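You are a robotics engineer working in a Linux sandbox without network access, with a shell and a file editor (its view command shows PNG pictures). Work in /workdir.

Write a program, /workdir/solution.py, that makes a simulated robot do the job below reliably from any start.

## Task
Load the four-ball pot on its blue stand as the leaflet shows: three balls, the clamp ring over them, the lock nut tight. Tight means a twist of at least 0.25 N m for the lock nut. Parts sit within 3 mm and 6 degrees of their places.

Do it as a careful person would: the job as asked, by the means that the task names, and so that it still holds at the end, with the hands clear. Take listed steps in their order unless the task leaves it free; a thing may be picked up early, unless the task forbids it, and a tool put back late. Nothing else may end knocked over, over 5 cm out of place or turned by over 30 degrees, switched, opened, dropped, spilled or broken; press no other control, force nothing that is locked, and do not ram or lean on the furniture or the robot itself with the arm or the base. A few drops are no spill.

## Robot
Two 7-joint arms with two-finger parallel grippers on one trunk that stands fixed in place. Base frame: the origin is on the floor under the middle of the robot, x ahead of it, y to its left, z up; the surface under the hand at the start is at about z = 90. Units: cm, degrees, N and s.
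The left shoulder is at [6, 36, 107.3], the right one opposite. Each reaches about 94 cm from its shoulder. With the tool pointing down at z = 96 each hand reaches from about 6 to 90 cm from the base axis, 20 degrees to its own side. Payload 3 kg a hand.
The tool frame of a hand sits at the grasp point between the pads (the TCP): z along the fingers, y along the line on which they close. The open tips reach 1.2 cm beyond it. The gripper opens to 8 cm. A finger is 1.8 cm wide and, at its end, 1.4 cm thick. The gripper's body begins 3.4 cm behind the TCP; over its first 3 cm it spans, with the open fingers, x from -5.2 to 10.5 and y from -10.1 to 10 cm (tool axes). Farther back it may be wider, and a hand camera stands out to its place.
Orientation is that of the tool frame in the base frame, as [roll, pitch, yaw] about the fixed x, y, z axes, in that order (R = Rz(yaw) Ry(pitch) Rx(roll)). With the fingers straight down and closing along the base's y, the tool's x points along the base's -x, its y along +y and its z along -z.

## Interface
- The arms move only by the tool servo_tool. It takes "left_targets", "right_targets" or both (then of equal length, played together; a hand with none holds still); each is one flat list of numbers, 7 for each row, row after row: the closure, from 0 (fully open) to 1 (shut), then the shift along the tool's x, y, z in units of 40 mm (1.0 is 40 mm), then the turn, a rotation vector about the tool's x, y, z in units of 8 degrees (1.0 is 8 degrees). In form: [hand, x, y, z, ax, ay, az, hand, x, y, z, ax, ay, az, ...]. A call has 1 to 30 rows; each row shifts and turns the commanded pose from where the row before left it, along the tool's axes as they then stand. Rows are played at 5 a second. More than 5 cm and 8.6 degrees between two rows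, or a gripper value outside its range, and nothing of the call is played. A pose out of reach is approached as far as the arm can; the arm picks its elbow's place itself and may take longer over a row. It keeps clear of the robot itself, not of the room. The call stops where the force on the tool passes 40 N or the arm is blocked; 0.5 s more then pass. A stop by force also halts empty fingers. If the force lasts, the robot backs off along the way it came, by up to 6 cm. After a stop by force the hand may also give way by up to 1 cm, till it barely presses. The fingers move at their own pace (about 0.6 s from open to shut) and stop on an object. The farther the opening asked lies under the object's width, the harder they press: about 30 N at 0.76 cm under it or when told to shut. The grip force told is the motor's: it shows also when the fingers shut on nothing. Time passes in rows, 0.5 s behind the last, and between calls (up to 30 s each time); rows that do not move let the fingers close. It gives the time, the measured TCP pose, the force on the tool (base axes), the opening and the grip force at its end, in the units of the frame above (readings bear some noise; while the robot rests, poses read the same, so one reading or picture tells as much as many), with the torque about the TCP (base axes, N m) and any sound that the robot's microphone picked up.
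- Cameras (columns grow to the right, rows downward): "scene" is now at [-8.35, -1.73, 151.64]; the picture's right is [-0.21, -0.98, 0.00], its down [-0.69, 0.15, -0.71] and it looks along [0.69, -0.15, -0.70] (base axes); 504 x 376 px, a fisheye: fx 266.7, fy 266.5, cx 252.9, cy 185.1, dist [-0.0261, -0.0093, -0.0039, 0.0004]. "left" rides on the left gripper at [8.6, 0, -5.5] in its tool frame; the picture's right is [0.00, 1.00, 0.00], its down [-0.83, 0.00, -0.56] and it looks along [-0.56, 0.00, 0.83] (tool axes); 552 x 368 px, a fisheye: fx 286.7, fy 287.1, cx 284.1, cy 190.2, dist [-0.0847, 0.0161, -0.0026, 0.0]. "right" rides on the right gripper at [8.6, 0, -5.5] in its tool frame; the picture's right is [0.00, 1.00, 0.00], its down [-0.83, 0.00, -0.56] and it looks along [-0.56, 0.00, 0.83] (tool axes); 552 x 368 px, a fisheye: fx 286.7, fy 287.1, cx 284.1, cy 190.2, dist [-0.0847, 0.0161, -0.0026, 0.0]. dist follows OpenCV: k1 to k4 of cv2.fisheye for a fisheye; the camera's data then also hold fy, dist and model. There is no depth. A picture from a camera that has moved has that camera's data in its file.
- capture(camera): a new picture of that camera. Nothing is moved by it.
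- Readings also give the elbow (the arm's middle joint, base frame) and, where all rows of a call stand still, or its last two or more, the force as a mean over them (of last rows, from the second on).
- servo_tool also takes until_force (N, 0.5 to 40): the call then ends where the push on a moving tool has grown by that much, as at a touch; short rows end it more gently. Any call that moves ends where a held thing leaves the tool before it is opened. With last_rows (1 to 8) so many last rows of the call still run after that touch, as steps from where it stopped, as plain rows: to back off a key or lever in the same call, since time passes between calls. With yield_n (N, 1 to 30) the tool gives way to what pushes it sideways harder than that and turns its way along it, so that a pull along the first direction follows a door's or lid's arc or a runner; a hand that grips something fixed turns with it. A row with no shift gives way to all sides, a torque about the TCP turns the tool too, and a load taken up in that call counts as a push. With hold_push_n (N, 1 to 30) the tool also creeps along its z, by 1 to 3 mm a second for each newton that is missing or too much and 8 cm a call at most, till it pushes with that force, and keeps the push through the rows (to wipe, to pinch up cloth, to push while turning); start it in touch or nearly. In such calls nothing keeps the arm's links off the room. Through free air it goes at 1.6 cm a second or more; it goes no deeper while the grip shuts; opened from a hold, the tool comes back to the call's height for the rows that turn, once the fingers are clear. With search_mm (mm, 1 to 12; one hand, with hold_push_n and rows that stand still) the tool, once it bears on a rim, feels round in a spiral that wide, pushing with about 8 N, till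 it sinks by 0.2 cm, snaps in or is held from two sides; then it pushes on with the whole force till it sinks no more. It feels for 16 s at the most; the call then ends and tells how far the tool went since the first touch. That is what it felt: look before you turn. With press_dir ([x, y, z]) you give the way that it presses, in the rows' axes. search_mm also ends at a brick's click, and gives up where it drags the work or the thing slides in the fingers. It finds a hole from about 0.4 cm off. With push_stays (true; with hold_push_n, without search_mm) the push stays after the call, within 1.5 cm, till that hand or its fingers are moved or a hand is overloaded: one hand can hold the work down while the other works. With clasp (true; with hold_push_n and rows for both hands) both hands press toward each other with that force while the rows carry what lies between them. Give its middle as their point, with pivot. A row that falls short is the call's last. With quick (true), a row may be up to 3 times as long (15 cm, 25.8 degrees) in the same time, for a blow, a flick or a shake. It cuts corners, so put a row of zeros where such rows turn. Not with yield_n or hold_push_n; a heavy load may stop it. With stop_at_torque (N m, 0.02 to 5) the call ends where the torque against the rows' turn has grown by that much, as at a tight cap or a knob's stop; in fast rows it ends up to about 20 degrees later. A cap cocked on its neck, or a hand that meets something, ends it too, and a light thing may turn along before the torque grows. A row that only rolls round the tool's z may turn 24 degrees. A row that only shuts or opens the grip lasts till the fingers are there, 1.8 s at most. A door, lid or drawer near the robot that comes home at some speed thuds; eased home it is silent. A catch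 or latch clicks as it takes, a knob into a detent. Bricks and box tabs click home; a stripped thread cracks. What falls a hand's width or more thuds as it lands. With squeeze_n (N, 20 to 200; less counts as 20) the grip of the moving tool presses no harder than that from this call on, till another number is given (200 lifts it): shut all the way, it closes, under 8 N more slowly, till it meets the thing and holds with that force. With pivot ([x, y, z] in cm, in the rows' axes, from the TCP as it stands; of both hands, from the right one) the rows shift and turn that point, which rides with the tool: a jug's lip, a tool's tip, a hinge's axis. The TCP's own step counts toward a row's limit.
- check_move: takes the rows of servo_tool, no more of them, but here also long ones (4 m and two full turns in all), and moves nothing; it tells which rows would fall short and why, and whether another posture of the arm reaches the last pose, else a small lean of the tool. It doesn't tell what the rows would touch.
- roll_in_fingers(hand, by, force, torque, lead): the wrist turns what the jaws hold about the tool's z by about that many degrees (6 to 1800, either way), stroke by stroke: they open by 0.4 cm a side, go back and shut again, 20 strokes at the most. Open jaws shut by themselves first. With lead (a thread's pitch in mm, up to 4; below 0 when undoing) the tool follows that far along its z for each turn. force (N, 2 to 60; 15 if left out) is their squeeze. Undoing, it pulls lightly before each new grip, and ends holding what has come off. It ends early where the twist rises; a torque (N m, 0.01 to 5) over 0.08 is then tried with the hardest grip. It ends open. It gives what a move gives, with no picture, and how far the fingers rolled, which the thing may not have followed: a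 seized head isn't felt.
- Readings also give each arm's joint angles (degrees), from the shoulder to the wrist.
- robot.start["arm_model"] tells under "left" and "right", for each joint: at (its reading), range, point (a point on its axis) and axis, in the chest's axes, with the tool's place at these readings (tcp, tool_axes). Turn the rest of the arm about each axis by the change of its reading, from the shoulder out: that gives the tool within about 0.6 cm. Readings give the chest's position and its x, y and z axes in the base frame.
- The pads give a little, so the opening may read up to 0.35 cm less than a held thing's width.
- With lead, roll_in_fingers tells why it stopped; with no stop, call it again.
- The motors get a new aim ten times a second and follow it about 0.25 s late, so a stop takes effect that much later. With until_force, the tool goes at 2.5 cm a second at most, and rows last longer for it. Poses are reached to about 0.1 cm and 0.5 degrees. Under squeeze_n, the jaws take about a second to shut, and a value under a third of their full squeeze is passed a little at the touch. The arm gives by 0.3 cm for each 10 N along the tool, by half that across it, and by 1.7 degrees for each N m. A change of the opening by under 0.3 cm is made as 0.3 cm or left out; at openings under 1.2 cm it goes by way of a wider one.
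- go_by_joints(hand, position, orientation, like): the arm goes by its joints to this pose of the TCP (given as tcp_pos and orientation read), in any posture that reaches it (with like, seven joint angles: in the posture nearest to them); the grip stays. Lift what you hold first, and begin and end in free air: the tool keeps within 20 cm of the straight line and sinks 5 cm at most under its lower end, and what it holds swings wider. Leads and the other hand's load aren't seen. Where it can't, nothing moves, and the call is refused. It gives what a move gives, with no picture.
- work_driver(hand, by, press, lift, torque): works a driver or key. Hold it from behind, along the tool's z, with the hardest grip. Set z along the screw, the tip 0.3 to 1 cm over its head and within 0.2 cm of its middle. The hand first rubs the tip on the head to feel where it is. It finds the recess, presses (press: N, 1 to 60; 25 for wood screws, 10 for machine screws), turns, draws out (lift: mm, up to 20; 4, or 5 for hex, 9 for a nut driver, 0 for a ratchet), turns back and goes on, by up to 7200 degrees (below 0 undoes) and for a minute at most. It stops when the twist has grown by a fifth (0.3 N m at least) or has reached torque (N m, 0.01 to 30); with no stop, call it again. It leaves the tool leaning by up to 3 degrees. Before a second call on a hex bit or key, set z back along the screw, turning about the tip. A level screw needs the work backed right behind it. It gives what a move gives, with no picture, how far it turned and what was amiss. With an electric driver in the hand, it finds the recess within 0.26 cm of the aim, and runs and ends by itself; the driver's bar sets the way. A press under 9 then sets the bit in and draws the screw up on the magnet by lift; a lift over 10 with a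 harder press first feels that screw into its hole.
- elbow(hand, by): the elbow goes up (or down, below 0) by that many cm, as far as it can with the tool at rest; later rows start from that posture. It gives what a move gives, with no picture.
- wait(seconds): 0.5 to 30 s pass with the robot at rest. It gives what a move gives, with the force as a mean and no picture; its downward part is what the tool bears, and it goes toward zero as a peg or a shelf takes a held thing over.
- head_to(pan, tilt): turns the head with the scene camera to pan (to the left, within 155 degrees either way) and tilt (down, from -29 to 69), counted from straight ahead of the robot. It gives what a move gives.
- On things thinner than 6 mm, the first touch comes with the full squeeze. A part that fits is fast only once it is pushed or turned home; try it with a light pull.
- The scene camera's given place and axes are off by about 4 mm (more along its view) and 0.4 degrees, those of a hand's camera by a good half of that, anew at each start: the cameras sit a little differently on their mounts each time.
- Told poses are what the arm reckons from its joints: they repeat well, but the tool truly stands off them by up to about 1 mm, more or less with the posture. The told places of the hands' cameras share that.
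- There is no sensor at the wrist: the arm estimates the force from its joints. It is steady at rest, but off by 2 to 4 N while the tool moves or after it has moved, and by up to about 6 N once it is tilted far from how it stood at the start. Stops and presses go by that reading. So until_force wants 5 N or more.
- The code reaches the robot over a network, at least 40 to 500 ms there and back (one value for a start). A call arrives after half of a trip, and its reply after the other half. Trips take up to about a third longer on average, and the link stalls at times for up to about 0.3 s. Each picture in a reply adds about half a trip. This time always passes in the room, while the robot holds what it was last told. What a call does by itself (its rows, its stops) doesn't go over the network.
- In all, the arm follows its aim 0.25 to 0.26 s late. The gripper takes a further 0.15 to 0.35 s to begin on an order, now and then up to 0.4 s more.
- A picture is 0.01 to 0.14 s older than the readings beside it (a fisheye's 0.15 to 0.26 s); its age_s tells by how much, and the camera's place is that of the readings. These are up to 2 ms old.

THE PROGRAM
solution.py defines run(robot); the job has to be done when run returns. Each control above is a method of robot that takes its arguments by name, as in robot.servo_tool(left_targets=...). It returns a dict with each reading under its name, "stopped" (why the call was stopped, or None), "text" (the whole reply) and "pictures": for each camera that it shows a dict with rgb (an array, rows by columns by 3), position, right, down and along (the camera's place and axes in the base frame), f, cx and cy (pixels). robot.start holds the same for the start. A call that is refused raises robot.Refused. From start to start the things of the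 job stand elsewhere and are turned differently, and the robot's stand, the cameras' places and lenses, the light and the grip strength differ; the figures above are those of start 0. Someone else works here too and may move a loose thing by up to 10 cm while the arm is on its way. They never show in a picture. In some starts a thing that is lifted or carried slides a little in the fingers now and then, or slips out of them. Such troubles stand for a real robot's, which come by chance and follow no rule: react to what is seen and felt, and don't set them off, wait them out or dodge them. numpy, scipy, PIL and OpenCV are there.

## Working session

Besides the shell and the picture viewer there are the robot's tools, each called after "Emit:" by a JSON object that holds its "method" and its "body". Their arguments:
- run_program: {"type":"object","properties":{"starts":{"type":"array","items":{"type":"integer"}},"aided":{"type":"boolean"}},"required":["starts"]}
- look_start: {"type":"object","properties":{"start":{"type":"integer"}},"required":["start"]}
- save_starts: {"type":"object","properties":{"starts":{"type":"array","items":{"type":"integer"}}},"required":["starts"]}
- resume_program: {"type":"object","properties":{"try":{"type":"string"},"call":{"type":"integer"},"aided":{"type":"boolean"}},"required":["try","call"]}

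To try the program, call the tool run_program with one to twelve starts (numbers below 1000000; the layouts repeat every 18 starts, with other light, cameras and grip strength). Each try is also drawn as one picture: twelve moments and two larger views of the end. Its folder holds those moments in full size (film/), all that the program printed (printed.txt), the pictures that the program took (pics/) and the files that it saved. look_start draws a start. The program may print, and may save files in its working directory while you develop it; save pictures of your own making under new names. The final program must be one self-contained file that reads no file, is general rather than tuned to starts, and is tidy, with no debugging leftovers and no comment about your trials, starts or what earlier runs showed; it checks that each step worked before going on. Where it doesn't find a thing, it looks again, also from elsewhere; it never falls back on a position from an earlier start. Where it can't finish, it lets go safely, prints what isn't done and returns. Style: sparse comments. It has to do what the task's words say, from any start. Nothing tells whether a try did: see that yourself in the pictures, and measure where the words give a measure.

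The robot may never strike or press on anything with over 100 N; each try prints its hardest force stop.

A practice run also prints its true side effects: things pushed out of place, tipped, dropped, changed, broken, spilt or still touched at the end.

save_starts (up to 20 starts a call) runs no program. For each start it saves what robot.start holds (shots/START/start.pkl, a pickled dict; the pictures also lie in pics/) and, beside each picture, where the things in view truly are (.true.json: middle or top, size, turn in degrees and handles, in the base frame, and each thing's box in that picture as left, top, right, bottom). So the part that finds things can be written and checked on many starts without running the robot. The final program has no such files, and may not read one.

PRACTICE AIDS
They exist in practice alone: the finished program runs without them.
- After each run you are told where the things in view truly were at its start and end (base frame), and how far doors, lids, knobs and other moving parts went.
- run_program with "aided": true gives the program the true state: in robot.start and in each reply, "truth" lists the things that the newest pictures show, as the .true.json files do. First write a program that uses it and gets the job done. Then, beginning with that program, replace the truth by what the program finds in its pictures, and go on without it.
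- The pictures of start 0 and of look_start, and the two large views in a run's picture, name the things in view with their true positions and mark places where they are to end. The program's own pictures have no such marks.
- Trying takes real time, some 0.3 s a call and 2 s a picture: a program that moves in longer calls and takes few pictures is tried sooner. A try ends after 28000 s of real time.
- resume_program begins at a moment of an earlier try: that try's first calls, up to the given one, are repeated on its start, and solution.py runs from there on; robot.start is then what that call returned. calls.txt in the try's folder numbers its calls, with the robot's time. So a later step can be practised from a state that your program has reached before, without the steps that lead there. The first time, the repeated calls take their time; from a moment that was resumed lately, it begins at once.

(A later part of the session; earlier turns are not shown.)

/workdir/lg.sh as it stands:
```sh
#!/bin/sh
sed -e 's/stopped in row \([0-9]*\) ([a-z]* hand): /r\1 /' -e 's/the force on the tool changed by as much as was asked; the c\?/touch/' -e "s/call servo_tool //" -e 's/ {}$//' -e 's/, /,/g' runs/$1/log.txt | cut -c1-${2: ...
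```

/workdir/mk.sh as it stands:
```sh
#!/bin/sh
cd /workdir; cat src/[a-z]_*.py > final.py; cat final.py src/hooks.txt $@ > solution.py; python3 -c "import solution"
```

Emit:
{"method": "run_program", "body": {"starts": [0,5,7,10], "aided": true}}

```text
start 0: the program ran to its end; ended at 826 s after 465 calls; force stops 0; side effects: fb ball3 on the floor; picture: runs/027_start0/film.png
truly, at the start (base frame, cm): ball pot middle [54.4, -27.5, 91.8], turned -13.0 degrees; test ball middle [77.6, 9.0, 90.6], turned 80.0 degrees; test ball middle [73.1, 0.7, 90.6], turned 94.0 degrees; test ball middle [50.0, -17.4, 90.6], turned -1.0 degrees; clamp ring middle [65.9, 12.8, 91.0], turned 10.0 degrees; lock nut middle [50.7, -8.0, 91.0], turned 78.0 degrees; filter funnel middle [66.8, -49.5, 93.7], turned -90.0 degrees; ball rest middle [59.0, 13.0, 91.0], turned -90.0 degrees; yellow membrane cassette middle [57.6, -51.5, 90.5], turned -90.0 degrees; filter funnel middle [66.4, -57.0, 93.7], turned -90.0 degrees; blue membrane cassette middle [57.0, -58.0, 90.5], turned -90.0 degrees; filter funnel middle [66.0, -64.5, 93.7], turned -90.0 degrees; red membrane cassette middle [58.2, -64.5, 90.5], turned -90.0 degrees
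truly, at the end (base frame, cm): ball pot middle [64.9, -10.9, 93.0], turned -90.0 degrees; clamp ring middle [65.9, 12.8, 91.0], turned 10.0 degrees; lock nut middle [50.7, -8.0, 91.0], turned 78.0 degrees; computer mouse middle [43.0, 62.8, 91.9], turned -95.0 degrees; yellow membrane cassette middle [57.6, -51.5, 90.5], turned -90.0 degrees; blue membrane cassette middle [57.0, -58.0, 90.5], turned -90.0 degrees; filter funnel middle [66.8, -49.5, 93.7], turned -90.0 degrees; red membrane cassette middle [58.2, -64.5, 90.5], turned -90.0 degrees; filter funnel middle [66.4, -57.0, 93.7], turned -90.0 degrees; filter funnel middle [66.0, -64.5, 93.7], turned -90.0 degrees
While loading the balls: dropped.
While loading the balls: dropped.
While loading the balls: dropped.
While loading the balls: dropped.
While loading the balls: no ball is found that can be taken.
While loading the balls: no ball lies where one was seen.
While loading the balls: no ball is found that can be taken.
While loading the balls: no ball lies where one was seen.
Not done: loading the balls, fitting the clamp ring, setting the lock nut on, tightening the lock nut

start 5: the program ran to its end; ended at 753 s after 478 calls; force stops 0; side effects: none; picture: runs/027_start5/film.png
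truly, at the start (base frame, cm): ball pot middle [70.1, -21.6, 91.8], turned 37.0 degrees; test ball middle [69.3, 21.3, 90.6], turned -171.0 degrees; test ball middle [49.7, 17.2, 90.6], turned 54.0 degrees; test ball middle [53.2, 4.2, 90.6], turned -76.0 degrees; clamp ring middle [69.6, 12.7, 91.0], turned 90.0 degrees; lock nut middle [51.6, -26.3, 91.0], turned 167.0 degrees; ball rest middle [59.0, 18.0, 91.0], turned -90.0 degrees; filter funnel middle [66.8, -44.5, 93.7], turned -90.0 degrees; yellow membrane cassette middle [57.6, -46.5, 90.5], turned -90.0 degrees; filter funnel middle [66.4, -52.0, 93.7], turned -90.0 degrees; blue membrane cassette middle [57.0, -53.0, 90.5], turned -90.0 degrees
truly, at the end (base frame, cm): ball pot middle [64.9, -5.8, 93.0], turned -90.0 degrees; test ball middle [83.6, 7.7, 90.6], turned -97.0 degrees; clamp ring middle [69.6, 12.7, 91.0], turned 90.0 degrees; lock nut middle [51.6, -26.3, 91.0], turned 167.0 degrees; yellow membrane cassette middle [57.6, -46.5, 90.5], turned -90.0 degrees; blue membrane cassette middle [57.0, -53.0, 90.5], turned -90.0 degrees; computer mouse middle [43.0, 67.8, 91.9], turned -95.0 degrees; red membrane cassette middle [58.2, -59.5, 90.5], turned -90.0 degrees; filter funnel middle [66.8, -44.5, 93.7], turned -90.0 degrees; filter funnel middle [66.4, -52.0, 93.7], turned -90.0 degrees; filter funnel middle [66.0, -59.5, 93.7], turned -90.0 degrees; ball rest middle [59.0, 18.0, 91.0], turned -90.0 degrees
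While loading the balls: dropped.
While loading the balls: dropped.
While loading the balls: dropped.
While loading the balls: no ball lies where one was seen.
While loading the balls: dropped.
While loading the balls: no ball is found that can be taken.
While loading the balls: the fingers haven't closed on the ball.
While loading the balls: no ball lies where one was seen.
Not done: loading the balls, fitting the clamp ring, setting the lock nut on, tightening the lock nut

start 7: the program ran to its end; ended at 918 s after 564 calls; force stops 0; side effects: none; picture: runs/027_start7/film.png
truly, at the start (base frame, cm): ball pot middle [42.9, 2.6, 91.8], turned -101.0 degrees; test ball middle [66.8, 22.1, 90.6], turned -129.0 degrees; test ball middle [67.5, 35.1, 90.6], turned -39.0 degrees; clamp ring middle [73.4, 30.5, 91.0], turned -55.0 degrees; lock nut middle [75.1, 11.1, 91.0], turned -174.0 degrees; ball rest middle [59.0, 33.0, 91.0], turned -90.0 degrees; filter funnel middle [66.8, -29.5, 93.7], turned -90.0 degrees; yellow membrane cassette middle [57.6, -31.5, 90.5], turned -90.0 degrees
truly, at the end (base frame, cm): ball pot middle [64.9, 9.2, 93.0], turned -90.0 degrees; clamp ring middle [73.4, 30.5, 91.0], turned -55.0 degrees; lock nut middle [75.1, 11.1, 91.0], turned -174.0 degrees; blue membrane cassette middle [57.0, -38.0, 90.5], turned -90.0 degrees; red membrane cassette middle [58.2, -44.5, 90.5], turned -90.0 degrees; yellow membrane cassette middle [57.6, -31.5, 90.5], turned -90.0 degrees; ball rest middle [59.0, 33.0, 91.0], turned -90.0 degrees; filter funnel middle [66.0, -44.5, 93.7], turned -90.0 degrees; filter funnel middle [66.4, -37.0, 93.7], turned -90.0 degrees; filter funnel middle [66.8, -29.5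, 93.7], turned -90.0 degrees; filter manifold middle [66.0, -67.0, 93.7], turned -90.0 degrees
While loading the balls: dropped.
While loading the balls: dropped.
While loading the balls: dropped.
While loading the balls: dropped.
While loading the balls: no ball lies where one was seen.
While loading the balls: no ball lies where one was seen.
While loading the balls: no ball is found that can be taken.
While loading the balls: no ball is found that can be taken.
While loading the balls: no ball is found that can be taken.
While loading the balls: no ball lies where one was seen.
Not done: loading the balls, fitting the clamp ring, setting the lock nut on, tightening the lock nut

start 10: the program ran to its end; ended at 1008 s after 573 calls; force stops 0; side effects: none; picture: runs/027_start10/film.png
truly, at the start (base frame, cm): ball pot middle [45.1, -10.9, 91.8], turned -156.0 degrees; test ball middle [67.5, 13.5, 90.6], turned -58.0 degrees; test ball middle [47.0, 12.4, 90.6], turned -145.0 degrees; test ball middle [71.4, -2.0, 90.6], turned 36.0 degrees; clamp ring middle [42.1, 3.2, 91.0], turned 93.0 degrees; lock nut middle [70.2, 7.3, 91.0], turned -75.0 degrees; ball rest middle [54.0, 23.0, 91.0], turned -90.0 degrees; filter funnel middle [61.8, -39.5, 93.7], turned -90.0 degrees; yellow membrane cassette middle [52.6, -41.5, 90.5], turned -90.0 degrees; filter funnel middle [61.4, -47.0, 93.7], turned -90.0 degrees; four-ball pot leaflet middle [87.5, 9.7, 103.3], turned -94.0 degrees; blue membrane cassette middle [52.0, -48.0, 90.5], turned -90.0 degrees
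truly, at the end (base frame, cm): ball pot middle [59.9, -0.9, 93.0], turned -90.0 degrees; test ball middle [28.8, -0.6, 90.6], turned 82.0 degrees; test ball middle [60.6, 4.1, 93.8], turned -51.0 degrees; clamp ring middle [42.1, 3.2, 91.0], turned 93.0 degrees; lock nut middle [70.2, 7.3, 91.0], turned -75.0 degrees; blue membrane cassette middle [52.0, -48.0, 90.5], turned -90.0 degrees; yellow membrane cassette middle [52.6, -41.5, 90.5], turned -90.0 degrees; red membrane cassette middle [53.2, -54.5, 90.5], turned -90.0 degrees; filter funnel middle [61.4, -47.0, 93.7], turned -90.0 degrees; filter funnel middle [61.8, -39.5, 93.7], turned -90.0 degrees; filter funnel middle [61.0, -54.5, 93.7], turned -90.0 degrees; ball rest middle [54.0, 23.0, 91.0], turned -90.0 degrees; computer mouse middle [38.0, 72.8, 91.9], turned -95.0 degrees
While loading the balls: dropped.
While loading the balls: dropped.
While loading the balls: dropped.
While loading the balls: dropped.
While loading the balls: no ball lies where one was seen.
While loading the balls: no ball lies where one was seen.
While loading the balls: no ball is found that can be taken.
While loading the balls: dropped.
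While loading the balls: no ball is found that can be taken.
While loading the balls: no ball is found that can be taken.
Not done: loading the balls, fitting the clamp ring, setting the lock nut on, tightening the lock nut
```

```bash
cd /workdir && for s in 0 5 7 10; do echo == $s; ./lg.sh 027_start$s 400 | grep -E "DROP|confirm ball|PRINT|survey" | sed -e "s/\['nut.*pot([^)]*)',//" -e "s/\['nut.*ring([^)]*)',\?//" -e "s/ t0 s0.00//g" -e "s/'//g" -e "s/sup 0.0 //; s/yaw.*//; s/{thorough: //; s/PRINT While loading the balls://" | cut -c1-170; done
```

```text
== 0
[36 60s] survey False} ball(73.0,0.8,90.0 l1.35),ball(50.0,-17.5,90.0 l1.25),ball(77.8,9.0,90.0 l1.11)]
[73 134s] confirm ball [50.0,-17.5,90.0,0.0] -> [49.94,-17.4,90.0,0.0] TRUE [50.0,-17.4,90.6] 
[83 154s] DROP d 4.8 [59.84,-9.64,96.27] true [[77.6,9.0,90.6],[73.1,0.7,90.6],[59.4,-10.0,90.6]] pot [64.92,-6.12,91.2]
[83 154s]  dropped.
[112 202s] survey False} [pot(64.9,-6.1,91.2 t0 s0.60 l0.00),nut(50.7,-8.1,90.0 t0 s0.73 l0.91),rest(59.0,12.9,90.0 t0 s0.84 l0.44),ring(65.9,12.7,90.0 t0 s0.80 l0.84),ba
[118 218s] confirm ball [73.0,0.5,90.0,0.0] -> [73.02,0.68,90.0,0.0] TRUE [73.1,0.7,90.6] 
[128 237s] DROP d 3.8 [67.73,-3.37,97.34] true [[77.6,9.0,90.6],[68.3,-3.0,91.8],[59.4,-10.0,90.6]] pot [64.94,-6.11,91.2]
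[128 237s]  dropped.
[177 315s] survey True} [pot(64.9,-6.1,91.2 t0 s0.59 l0.00),nut(50.7,-8.0,90.0 t0 s0.73 l0.93),rest(59.1,13.0,90.0 t0 s0.84 l0.45),ring(66.0,12.7,90.0 t0 s0.68 l0.94),bal
[183 333s] confirm ball [77.75,9.0,90.0,0.0] -> [77.69,9.02,90.0,0.0] TRUE [77.6,9.0,90.6] 
[205 377s] confirm ball [59.5,-10.0,90.0,0.0] -> [59.44,-9.9,90.0,0.0] TRUE [59.4,-10.0,90.6] 
[214 395s] DROP d 4.1 [61.69,-8.27,97.32] true [[64.3,-6.1,93.8],[68.3,-3.0,91.8],[61.3,-8.9,91.8]] pot [65.04,-6.12,91.2]
[214 395s]  dropped.
[243 447s] survey False} [pot(64.9,-6.1,91.2 t0 s0.50 l0.00),nut(50.7,-8.1,90.0 t0 s0.74 l0.90),rest(59.0,13.0,90.0 t0 s0.80 l0.42),ring(65.9,12.8,90.0 t0 s0.78 l0.83),ba
[248 457s] confirm ball [61.5,-8.75,91.2,0.0] -> [61.36,-8.73,91.2,0.0] TRUE [61.3,-8.9,91.8] 
[257 475s] DROP d 2.8 [62.67,-7.9,97.45] true [[64.3,-6.1,93.8],[68.3,-3.0,91.8],[17.1,-35.9,0.6]] pot [64.93,-6.07,91.2]
[257 475s]  dropped.
[306 555s] survey True} [pot(64.9,-6.1,91.2 t0 s0.59 l0.00),nut(50.7,-8.0,90.0 t0 s0.73 l0.92),rest(59.1,12.9,90.0 t0 s0.86 l0.45),ring(66.0,12.8,90.0 t0 s0.74 l0.94),bal
[306 555s]  no ball is found that can be taken.
[355 636s] survey True} [pot(64.8,-6.1,91.2 t0 s0.46 l0.00),nut(50.7,-8.0,90.0 t0 s0.73 l0.93),rest(59.1,13.0,90.0 t0 s0.85 l0.44),ring(66.0,12.8,90.0 t0 s0.76 l0.95),bal
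[360 650s] confirm ball [57.25,6.25,90.0,0.0] -> [57.25,6.25,90.0,0.0] TRUE [64.3,-6.1,93.8] 
[360 650s]  no ball lies where one was seen.
[409 726s] survey True} [pot(64.9,-6.1,91.2 t0 s0.54 l0.00),nut(50.7,-8.0,90.0 t0 s0.77 l0.93),rest(59.1,13.0,90.0 t0 s0.75 l0.46),ring(66.0,12.8,90.0 t0 s0.71 l0.95),bal
[409 726s]  no ball is found that can be taken.
[458 808s] survey True} [pot(64.9,-6.1,91.2 t0 s0.55 l0.00),nut(50.7,-8.1,90.0 t0 s0.76 l0.93),rest(59.1,12.9,90.0 t0 s0.80 l0.45),ring(66.0,12.7,90.0 t0 s0.68 l0.96),bal
[463 821s] confirm ball [60.75,-16.0,90.0,0.0] -> [60.75,-16.0,90.0,0.0] TRUE [64.3,-6.1,93.8] 
[463 821s]  no ball lies where one was seen.
[465 826s] PRINT Not done: loading the balls,fitting the clamp ring,setting the lock nut on,tightening the lock nut
== 5
[36 53s] survey False} ball(69.2,21.2,90.0 l1.35),ball(53.2,4.2,90.0 l1.28),ball(49.8,17.2,90.0 l1.16)]
[74 122s] confirm ball [69.25,21.25,90.0,0.0] -> [69.35,21.35,90.0,0.0] TRUE [69.3,21.3,90.6] 
[84 140s] DROP d 4.7 [65.57,4.58,96.93] true [[89.8,24.8,90.6],[49.7,17.2,90.6],[53.2,4.2,90.6]] pot [64.91,-0.99,91.2]
[84 140s]  dropped.
[113 187s] survey False} [pot(64.9,-1.0,91.2 t0 s0.59 l0.00),nut(51.7,-26.3,90.0 t0 s0.53 l0.88),rest(59.0,17.9,90.0 t0 s0.72 l0.46),ring(69.7,12.7,90.0 t0 s0.71 l0.95),b
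[119 201s] confirm ball [53.25,4.25,90.0,0.0] -> [53.19,4.27,90.0,0.0] TRUE [53.2,4.2,90.6] 
[129 218s] DROP d 5.5 [59.25,1.35,96.33] true [[89.8,24.8,90.6],[49.7,17.2,90.6],[58.5,1.9,90.6]] pot [64.88,-1.03,91.2]
[129 218s]  dropped.
[178 285s] survey True} [pot(65.0,-1.0,91.2 t0 s0.53 l0.00),nut(51.7,-26.3,90.0 t0 s0.39 l0.90),rest(59.1,18.0,90.0 t0 s0.50 l0.47),ring(69.7,12.7,90.0 t0 s0.55 l0.98),ba
[184 299s] confirm ball [49.75,17.25,90.0,0.0] -> [49.77,17.27,90.0,0.0] TRUE [49.7,17.2,90.6] 
[205 334s] confirm ball [58.75,1.75,90.0,0.0] -> [58.53,2.01,90.0,0.0] TRUE [58.5,1.9,90.6] 
[214 348s] DROP d 4.1 [61.53,0.74,97.34] true [[89.8,24.8,90.6],[64.3,-0.9,93.8]] pot [64.91,-0.84,91.2]
[214 348s]  dropped.
[243 393s] survey False} [pot(64.9,-1.1,91.2 t0 s0.58 l0.00),nut(51.7,-26.2,90.0 t0 s0.54 l0.90),rest(59.1,18.0,90.0 t0 s0.69 l0.43),ring(69.7,12.7,90.0 t0 s0.63 l0.94),b
[248 405s] confirm ball [63.0,-10.5,91.2,0.0] -> [63.0,-10.5,91.2,0.0] TRUE [64.3,-0.9,93.8] 
[248 405s]  no ball lies where one was seen.
[297 473s] survey True} [pot(65.0,-1.0,91.2 t0 s0.57 l0.00),nut(51.6,-26.4,90.0 t0 s0.59 l0.91),rest(59.0,18.1,90.0 t0 s0.60 l0.48),ring(69.6,12.9,90.0 t0 s0.57 l0.97),ba
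[303 486s] confirm ball [88.75,24.75,90.0,0.0] -> [89.65,25.01,90.0,0.0] TRUE [89.8,24.8,90.6] 
[313 506s] DROP d 4.8 [69.5,3.18,96.97] true [[83.6,7.7,90.6],[64.3,-0.9,93.8]] pot [64.97,-1.05,91.2]
[313 506s]  dropped.
[362 574s] survey True} [pot(64.9,-1.0,91.2 t0 s0.58 l0.00),nut(51.7,-26.2,90.0 t0 s0.49 l0.91),rest(59.1,18.0,90.0 t0 s0.69 l0.48),ring(69.6,12.7,90.0 t0 s0.52 l0.98),ba
[362 574s]  no ball is found that can be taken.
[411 642s] survey True} [pot(64.9,-1.0,91.2 t0 s0.52 l0.00),nut(51.7,-26.2,90.0 t0 s0.46 l0.90),rest(59.1,18.0,90.0 t0 s0.60 l0.48),ring(69.6,12.7,90.0 t0 s0.60 l0.98),ba
[416 655s] confirm ball [69.25,-11.0,90.0,0.0] -> [69.51,-10.9,90.0,0.0] TRUE [64.3,-0.9,93.8] 
[422 665s]  the fingers havent closed on the ball.
[471 736s] survey True} [pot(64.9,-1.1,91.2 t0 s0.60 l0.00),nut(51.6,-26.3,90.0 t0 s0.57 l0.90),rest(59.0,18.0,90.0 t0 s0.64 l0.49),ring(69.6,12.6,90.0 t0 s0.66 l0.98),ba
[476 748s] confirm ball [60.75,-11.0,90.0,0.0] -> [60.75,-11.0,90.0,0.0] TRUE [64.3,-0.9,93.8] 
[476 748s]  no ball lies where one was seen.
[478 753s] PRINT Not done: loading the balls,fitting the clamp ring,setting the lock nut on,tightening the lock nut
== 7
[36 58s] survey False} ball(66.8,22.0,90.0 l1.45),ball(76.2,18.8,90.0 l1.07),ball(67.8,35.2,90.0 l0.93)]
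[72 125s] confirm ball [67.75,35.25,90.0,0.0] -> [67.53,35.11,90.0,0.0] TRUE [67.5,35.1,90.6] 
[82 145s] DROP d 3.8 [65.04,18.73,96.94] true [[76.3,18.8,90.6],[70.6,28.3,90.6],[77.3,24.1,90.6]] pot [64.95,14.05,91.2]
[82 145s]  dropped.
[110 187s] survey False} [pot(65.0,14.0,91.2 t0 s0.64 l0.00),nut(75.1,11.2,90.0 t0 s0.69 l0.91),rest(59.0,33.0,90.0 t0 s0.71 l0.37),ring(73.5,30.5,90.0 t0 s0.77 l0.84),ba
[116 201s] confirm ball [76.0,18.5,90.0,0.0] -> [76.34,18.92,90.0,0.0] TRUE [76.3,18.8,90.6] 
[126 222s] DROP d 3.5 [67.62,15.38,97.26] true [[81.5,22.9,90.6],[70.6,28.3,90.6],[77.3,24.1,90.6]] pot [64.95,14.05,91.2]
[126 222s]  dropped.
[174 290s] survey True} [pot(65.0,14.1,91.2 t0 s0.67 l0.00),nut(75.1,11.2,90.0 t0 s0.65 l0.95),rest(59.0,33.1,90.0 t0 s0.69 l0.41),ring(73.5,30.6,90.0 t0 s0.75 l0.88),bal
[180 303s] confirm ball [77.25,24.25,90.0,0.0] -> [77.35,24.19,90.0,0.0] TRUE [77.3,24.1,90.6] 
[201 340s] confirm ball [70.75,28.5,90.0,0.0] -> [70.77,28.44,90.0,0.0] TRUE [70.6,28.3,90.6] 
[211 360s] DROP d 4.4 [67.16,18.42,97.04] true [[81.5,22.9,90.6],[63.6,99.3,90.6],[64.3,14.0,93.8]] pot [64.97,14.04,91.2]
[211 360s]  dropped.
[239 402s] survey False} [pot(64.9,14.1,91.2 t0 s0.56 l0.00),nut(75.1,11.2,90.0 t0 s0.73 l0.90),rest(59.0,33.1,90.0 t0 s0.82 l0.39),ring(73.5,30.6,90.0 t0 s0.82 l0.84),ba
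[245 417s] confirm ball [80.75,23.0,90.0,0.0] -> [81.49,22.86,90.0,0.0] TRUE [81.5,22.9,90.6] 
[255 436s] DROP d 8.3 [72.43,18.21,94.8] true [[72.2,17.8,90.6],[64.3,14.0,93.8]] pot [64.92,14.08,91.2]
[255 436s]  dropped.
[303 504s] survey True} [pot(64.9,14.0,91.2 t0 s0.67 l0.00),nut(75.1,11.1,90.0 t0 s0.60 l0.93),rest(59.0,33.0,90.0 t0 s0.72 l0.41),ring(73.5,30.6,90.0 t0 s0.85 l0.89),bal
[309 518s] confirm ball [72.25,17.75,90.0,0.0] -> [72.19,17.77,90.0,0.0] TRUE [72.2,17.8,90.6] 
[331 560s] confirm ball [66.0,1.75,90.0,0.0] -> [66.0,1.75,90.0,0.0] TRUE [64.4,14.1,93.8] 
[331 560s]  no ball lies where one was seen.
[359 604s] survey False} [pot(65.0,14.1,91.2 t0 s0.75 l0.00),nut(75.1,11.2,90.0 t0 s0.77 l0.88),rest(59.0,33.1,90.0 t0 s0.80 l0.38),ring(73.4,30.6,90.0 t0 s0.76 l0.84),ba
[365 616s] confirm ball [57.0,27.0,91.0,0.0] -> [57.0,27.0,91.0,0.0] TRUE [64.4,14.1,93.8] 
[365 616s]  no ball lies where one was seen.
[413 688s] survey True} [pot(64.9,14.0,91.2 t0 s0.79 l0.00),nut(75.1,11.1,90.0 t0 s0.65 l0.94),rest(59.0,33.0,90.0 t0 s0.77 l0.43),ring(73.5,30.6,90.0 t0 s0.73 l0.88),bal
[413 688s]  no ball is found that can be taken.
[461 758s] survey True} [pot(64.9,14.1,91.2 t0 s0.70 l0.00),nut(75.2,11.2,90.0 t0 s0.59 l0.95),rest(59.0,33.0,90.0 t0 s0.70 l0.42),ring(73.5,30.6,90.0 t0 s0.80 l0.91),bal
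[461 758s]  no ball is found that can be taken.
[509 827s] survey True} [pot(65.0,14.1,91.2 t0 s0.70 l0.00),nut(75.2,11.1,90.0 t0 s0.59 l0.95),rest(59.0,33.0,90.0 t0 s0.81 l0.41),ring(73.5,30.6,90.0 t0 s0.75 l0.89),bal
[509 827s]  no ball is found that can be taken.
[557 897s] survey True} [pot(65.0,14.0,91.2 t0 s0.76 l0.00),nut(75.2,11.2,90.0 t0 s0.54 l0.96),rest(59.0,33.1,90.0 t0 s0.82 l0.42),ring(73.5,30.6,90.0 t0 s0.84 l0.89),bal
[562 913s] confirm ball [66.0,1.75,90.0,0.0] -> [66.0,1.75,90.0,0.0] 
[562 913s]  no ball lies where one was seen.
[564 918s] PRINT Not done: loading the balls,fitting the clamp ring,setting the lock nut on,tightening the lock nut
== 10
[36 60s] survey False} ball(67.5,13.5,90.0 l1.26),ball(71.2,-2.0,90.0 l1.26),ball(47.0,12.5,90.0 l1.04)]
[72 130s] confirm ball [47.0,12.5,90.0,0.0] -> [47.02,12.36,90.0,0.0] TRUE [47.0,12.4,90.6] 
[82 149s] DROP d 3.8 [55.53,6.53,96.63] true [[67.5,13.5,90.6],[52.1,6.9,90.6],[71.4,-2.0,90.6]] pot [59.93,3.94,91.2]
[82 149s]  dropped.
[110 197s] survey False} [pot(59.9,4.0,91.2 t0 s0.60 l0.00),nut(70.2,7.4,90.0 t0 s0.70 l0.92),rest(54.0,23.0,90.0 t0 s0.87 l0.41),ring(42.2,3.3,90.0 t0 s0.83 l0.79),ball(
[116 213s] confirm ball [52.25,7.0,90.0,0.0] -> [52.19,6.94,90.0,0.0] TRUE [52.1,6.9,90.6] 
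[125 230s] DROP d 3.5 [55.31,5.65,97.04] true [[67.5,13.5,90.6],[54.1,6.2,90.6],[71.4,-2.0,90.6]] pot [59.9,3.98,91.2]
[125 230s]  dropped.
[173 307s] survey True} [pot(60.0,3.9,91.2 t0 s0.55 l0.00),nut(70.2,7.3,90.0 t0 s0.75 l0.95),rest(54.0,23.0,90.0 t0 s0.79 l0.43),ring(42.2,3.3,90.0 t0 s0.66 l0.86),ball(6
[178 320s] confirm ball [71.25,-2.0,90.0,0.0] -> [71.35,-1.82,90.0,0.0] TRUE [71.4,-2.0,90.6] 
[200 361s] confirm ball [67.5,13.5,90.0,0.0] -> [67.52,13.36,90.0,0.0] TRUE [67.5,13.5,90.6] 
[210 379s] DROP d 4.0 [63.34,7.85,96.97] true [[61.0,52.5,90.6],[54.1,6.2,90.6],[59.3,3.9,93.8]] pot [59.95,4.08,91.2]
[210 379s]  dropped.
[238 426s] survey False} [pot(59.8,3.9,91.2 t0 s0.49 l0.00),nut(70.2,7.3,90.0 t0 s0.74 l0.92),rest(54.0,23.0,90.0 t0 s0.84 l0.41),ring(42.2,3.3,90.0 t0 s0.78 l0.79),ball(
[244 441s] confirm ball [54.25,6.25,90.0,0.0] -> [54.03,6.35,90.0,0.0] TRUE [54.1,6.2,90.6] 
[253 457s] DROP d 8.6 [53.99,6.31,94.41] true [[61.0,52.5,90.6],[54.0,6.4,90.6],[59.3,3.9,93.8]] pot [59.82,3.93,91.2]
[253 457s]  dropped.
[301 534s] survey True} [pot(59.9,4.0,91.2 t0 s0.58 l0.00),nut(70.2,7.3,90.0 t0 s0.79 l0.95),rest(54.0,23.0,90.0 t0 s0.67 l0.43),ring(42.2,3.2,90.0 t0 s0.71 l0.87),ball(5
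[307 548s] confirm ball [54.25,6.25,90.0,0.0] -> [54.03,6.43,90.0,0.0] TRUE [54.0,6.4,90.6] 
[329 591s] confirm ball [64.25,-6.0,90.0,0.0] -> [64.25,-6.0,90.0,0.0] TRUE [60.6,4.1,93.8] 
[329 591s]  no ball lies where one was seen.
[357 637s] survey False} [pot(59.9,3.9,91.2 t0 s0.69 l0.00),nut(70.2,7.4,90.0 t0 s0.69 l0.92),rest(54.0,23.0,90.0 t0 s0.80 l0.41),ring(42.1,3.3,90.0 t0 s0.76 l0.76),ball(
[362 650s] confirm ball [61.0,-8.5,90.0,0.0] -> [61.0,-8.5,90.0,0.0] TRUE [59.3,3.9,93.8] 
[362 650s]  no ball lies where one was seen.
[410 726s] survey True} [pot(59.9,3.9,91.2 t0 s0.60 l0.00),nut(70.2,7.3,90.0 t0 s0.70 l0.95),rest(54.0,23.0,90.0 t0 s0.67 l0.41),ring(42.2,3.3,90.0 t0 s0.68 l0.85),ball(6
[410 726s]  no ball is found that can be taken.
[458 805s] survey True} [pot(59.9,3.9,91.2 t0 s0.60 l0.00),nut(70.2,7.3,90.0 t0 s0.73 l0.96),rest(54.0,23.0,90.0 t0 s0.69 l0.42),ring(42.2,3.3,90.0 t0 s0.64 l0.86),ball(6
[464 816s] confirm ball [61.0,52.5,90.0,0.0] -> [60.94,52.6,90.0,0.0] TRUE [61.0,52.5,90.6] 
[475 842s] DROP d 4.2 [59.59,8.15,96.97] true [[60.6,4.1,93.8],[59.3,3.9,93.8]] pot [59.89,3.89,91.2]
[475 842s]  dropped.
[523 920s] survey True} [pot(59.9,4.0,91.2 t0 s0.66 l0.00),nut(70.2,7.3,90.0 t0 s0.71 l0.95),rest(54.0,23.0,90.0 t0 s0.73 l0.42),ring(42.2,3.2,90.0 t0 s0.70 l0.86),ball(5
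[523 920s]  no ball is found that can be taken.
[571 1000s] survey True} [pot(59.9,3.9,91.2 t0 s0.62 l0.00),nut(70.2,7.3,90.0 t0 s0.72 l0.95),rest(54.0,23.0,90.0 t0 s0.65 l0.43),ring(42.2,3.2,90.0 t0 s0.68 l0.86),ball(
[571 1000s]  no ball is found that can be taken.
[573 1008s] PRINT Not done: loading the balls,fitting the clamp ring,setting the lock nut on,tightening the lock nut
```

```bash
cd /workdir && ./mk.sh
```

```text
(no output)
```

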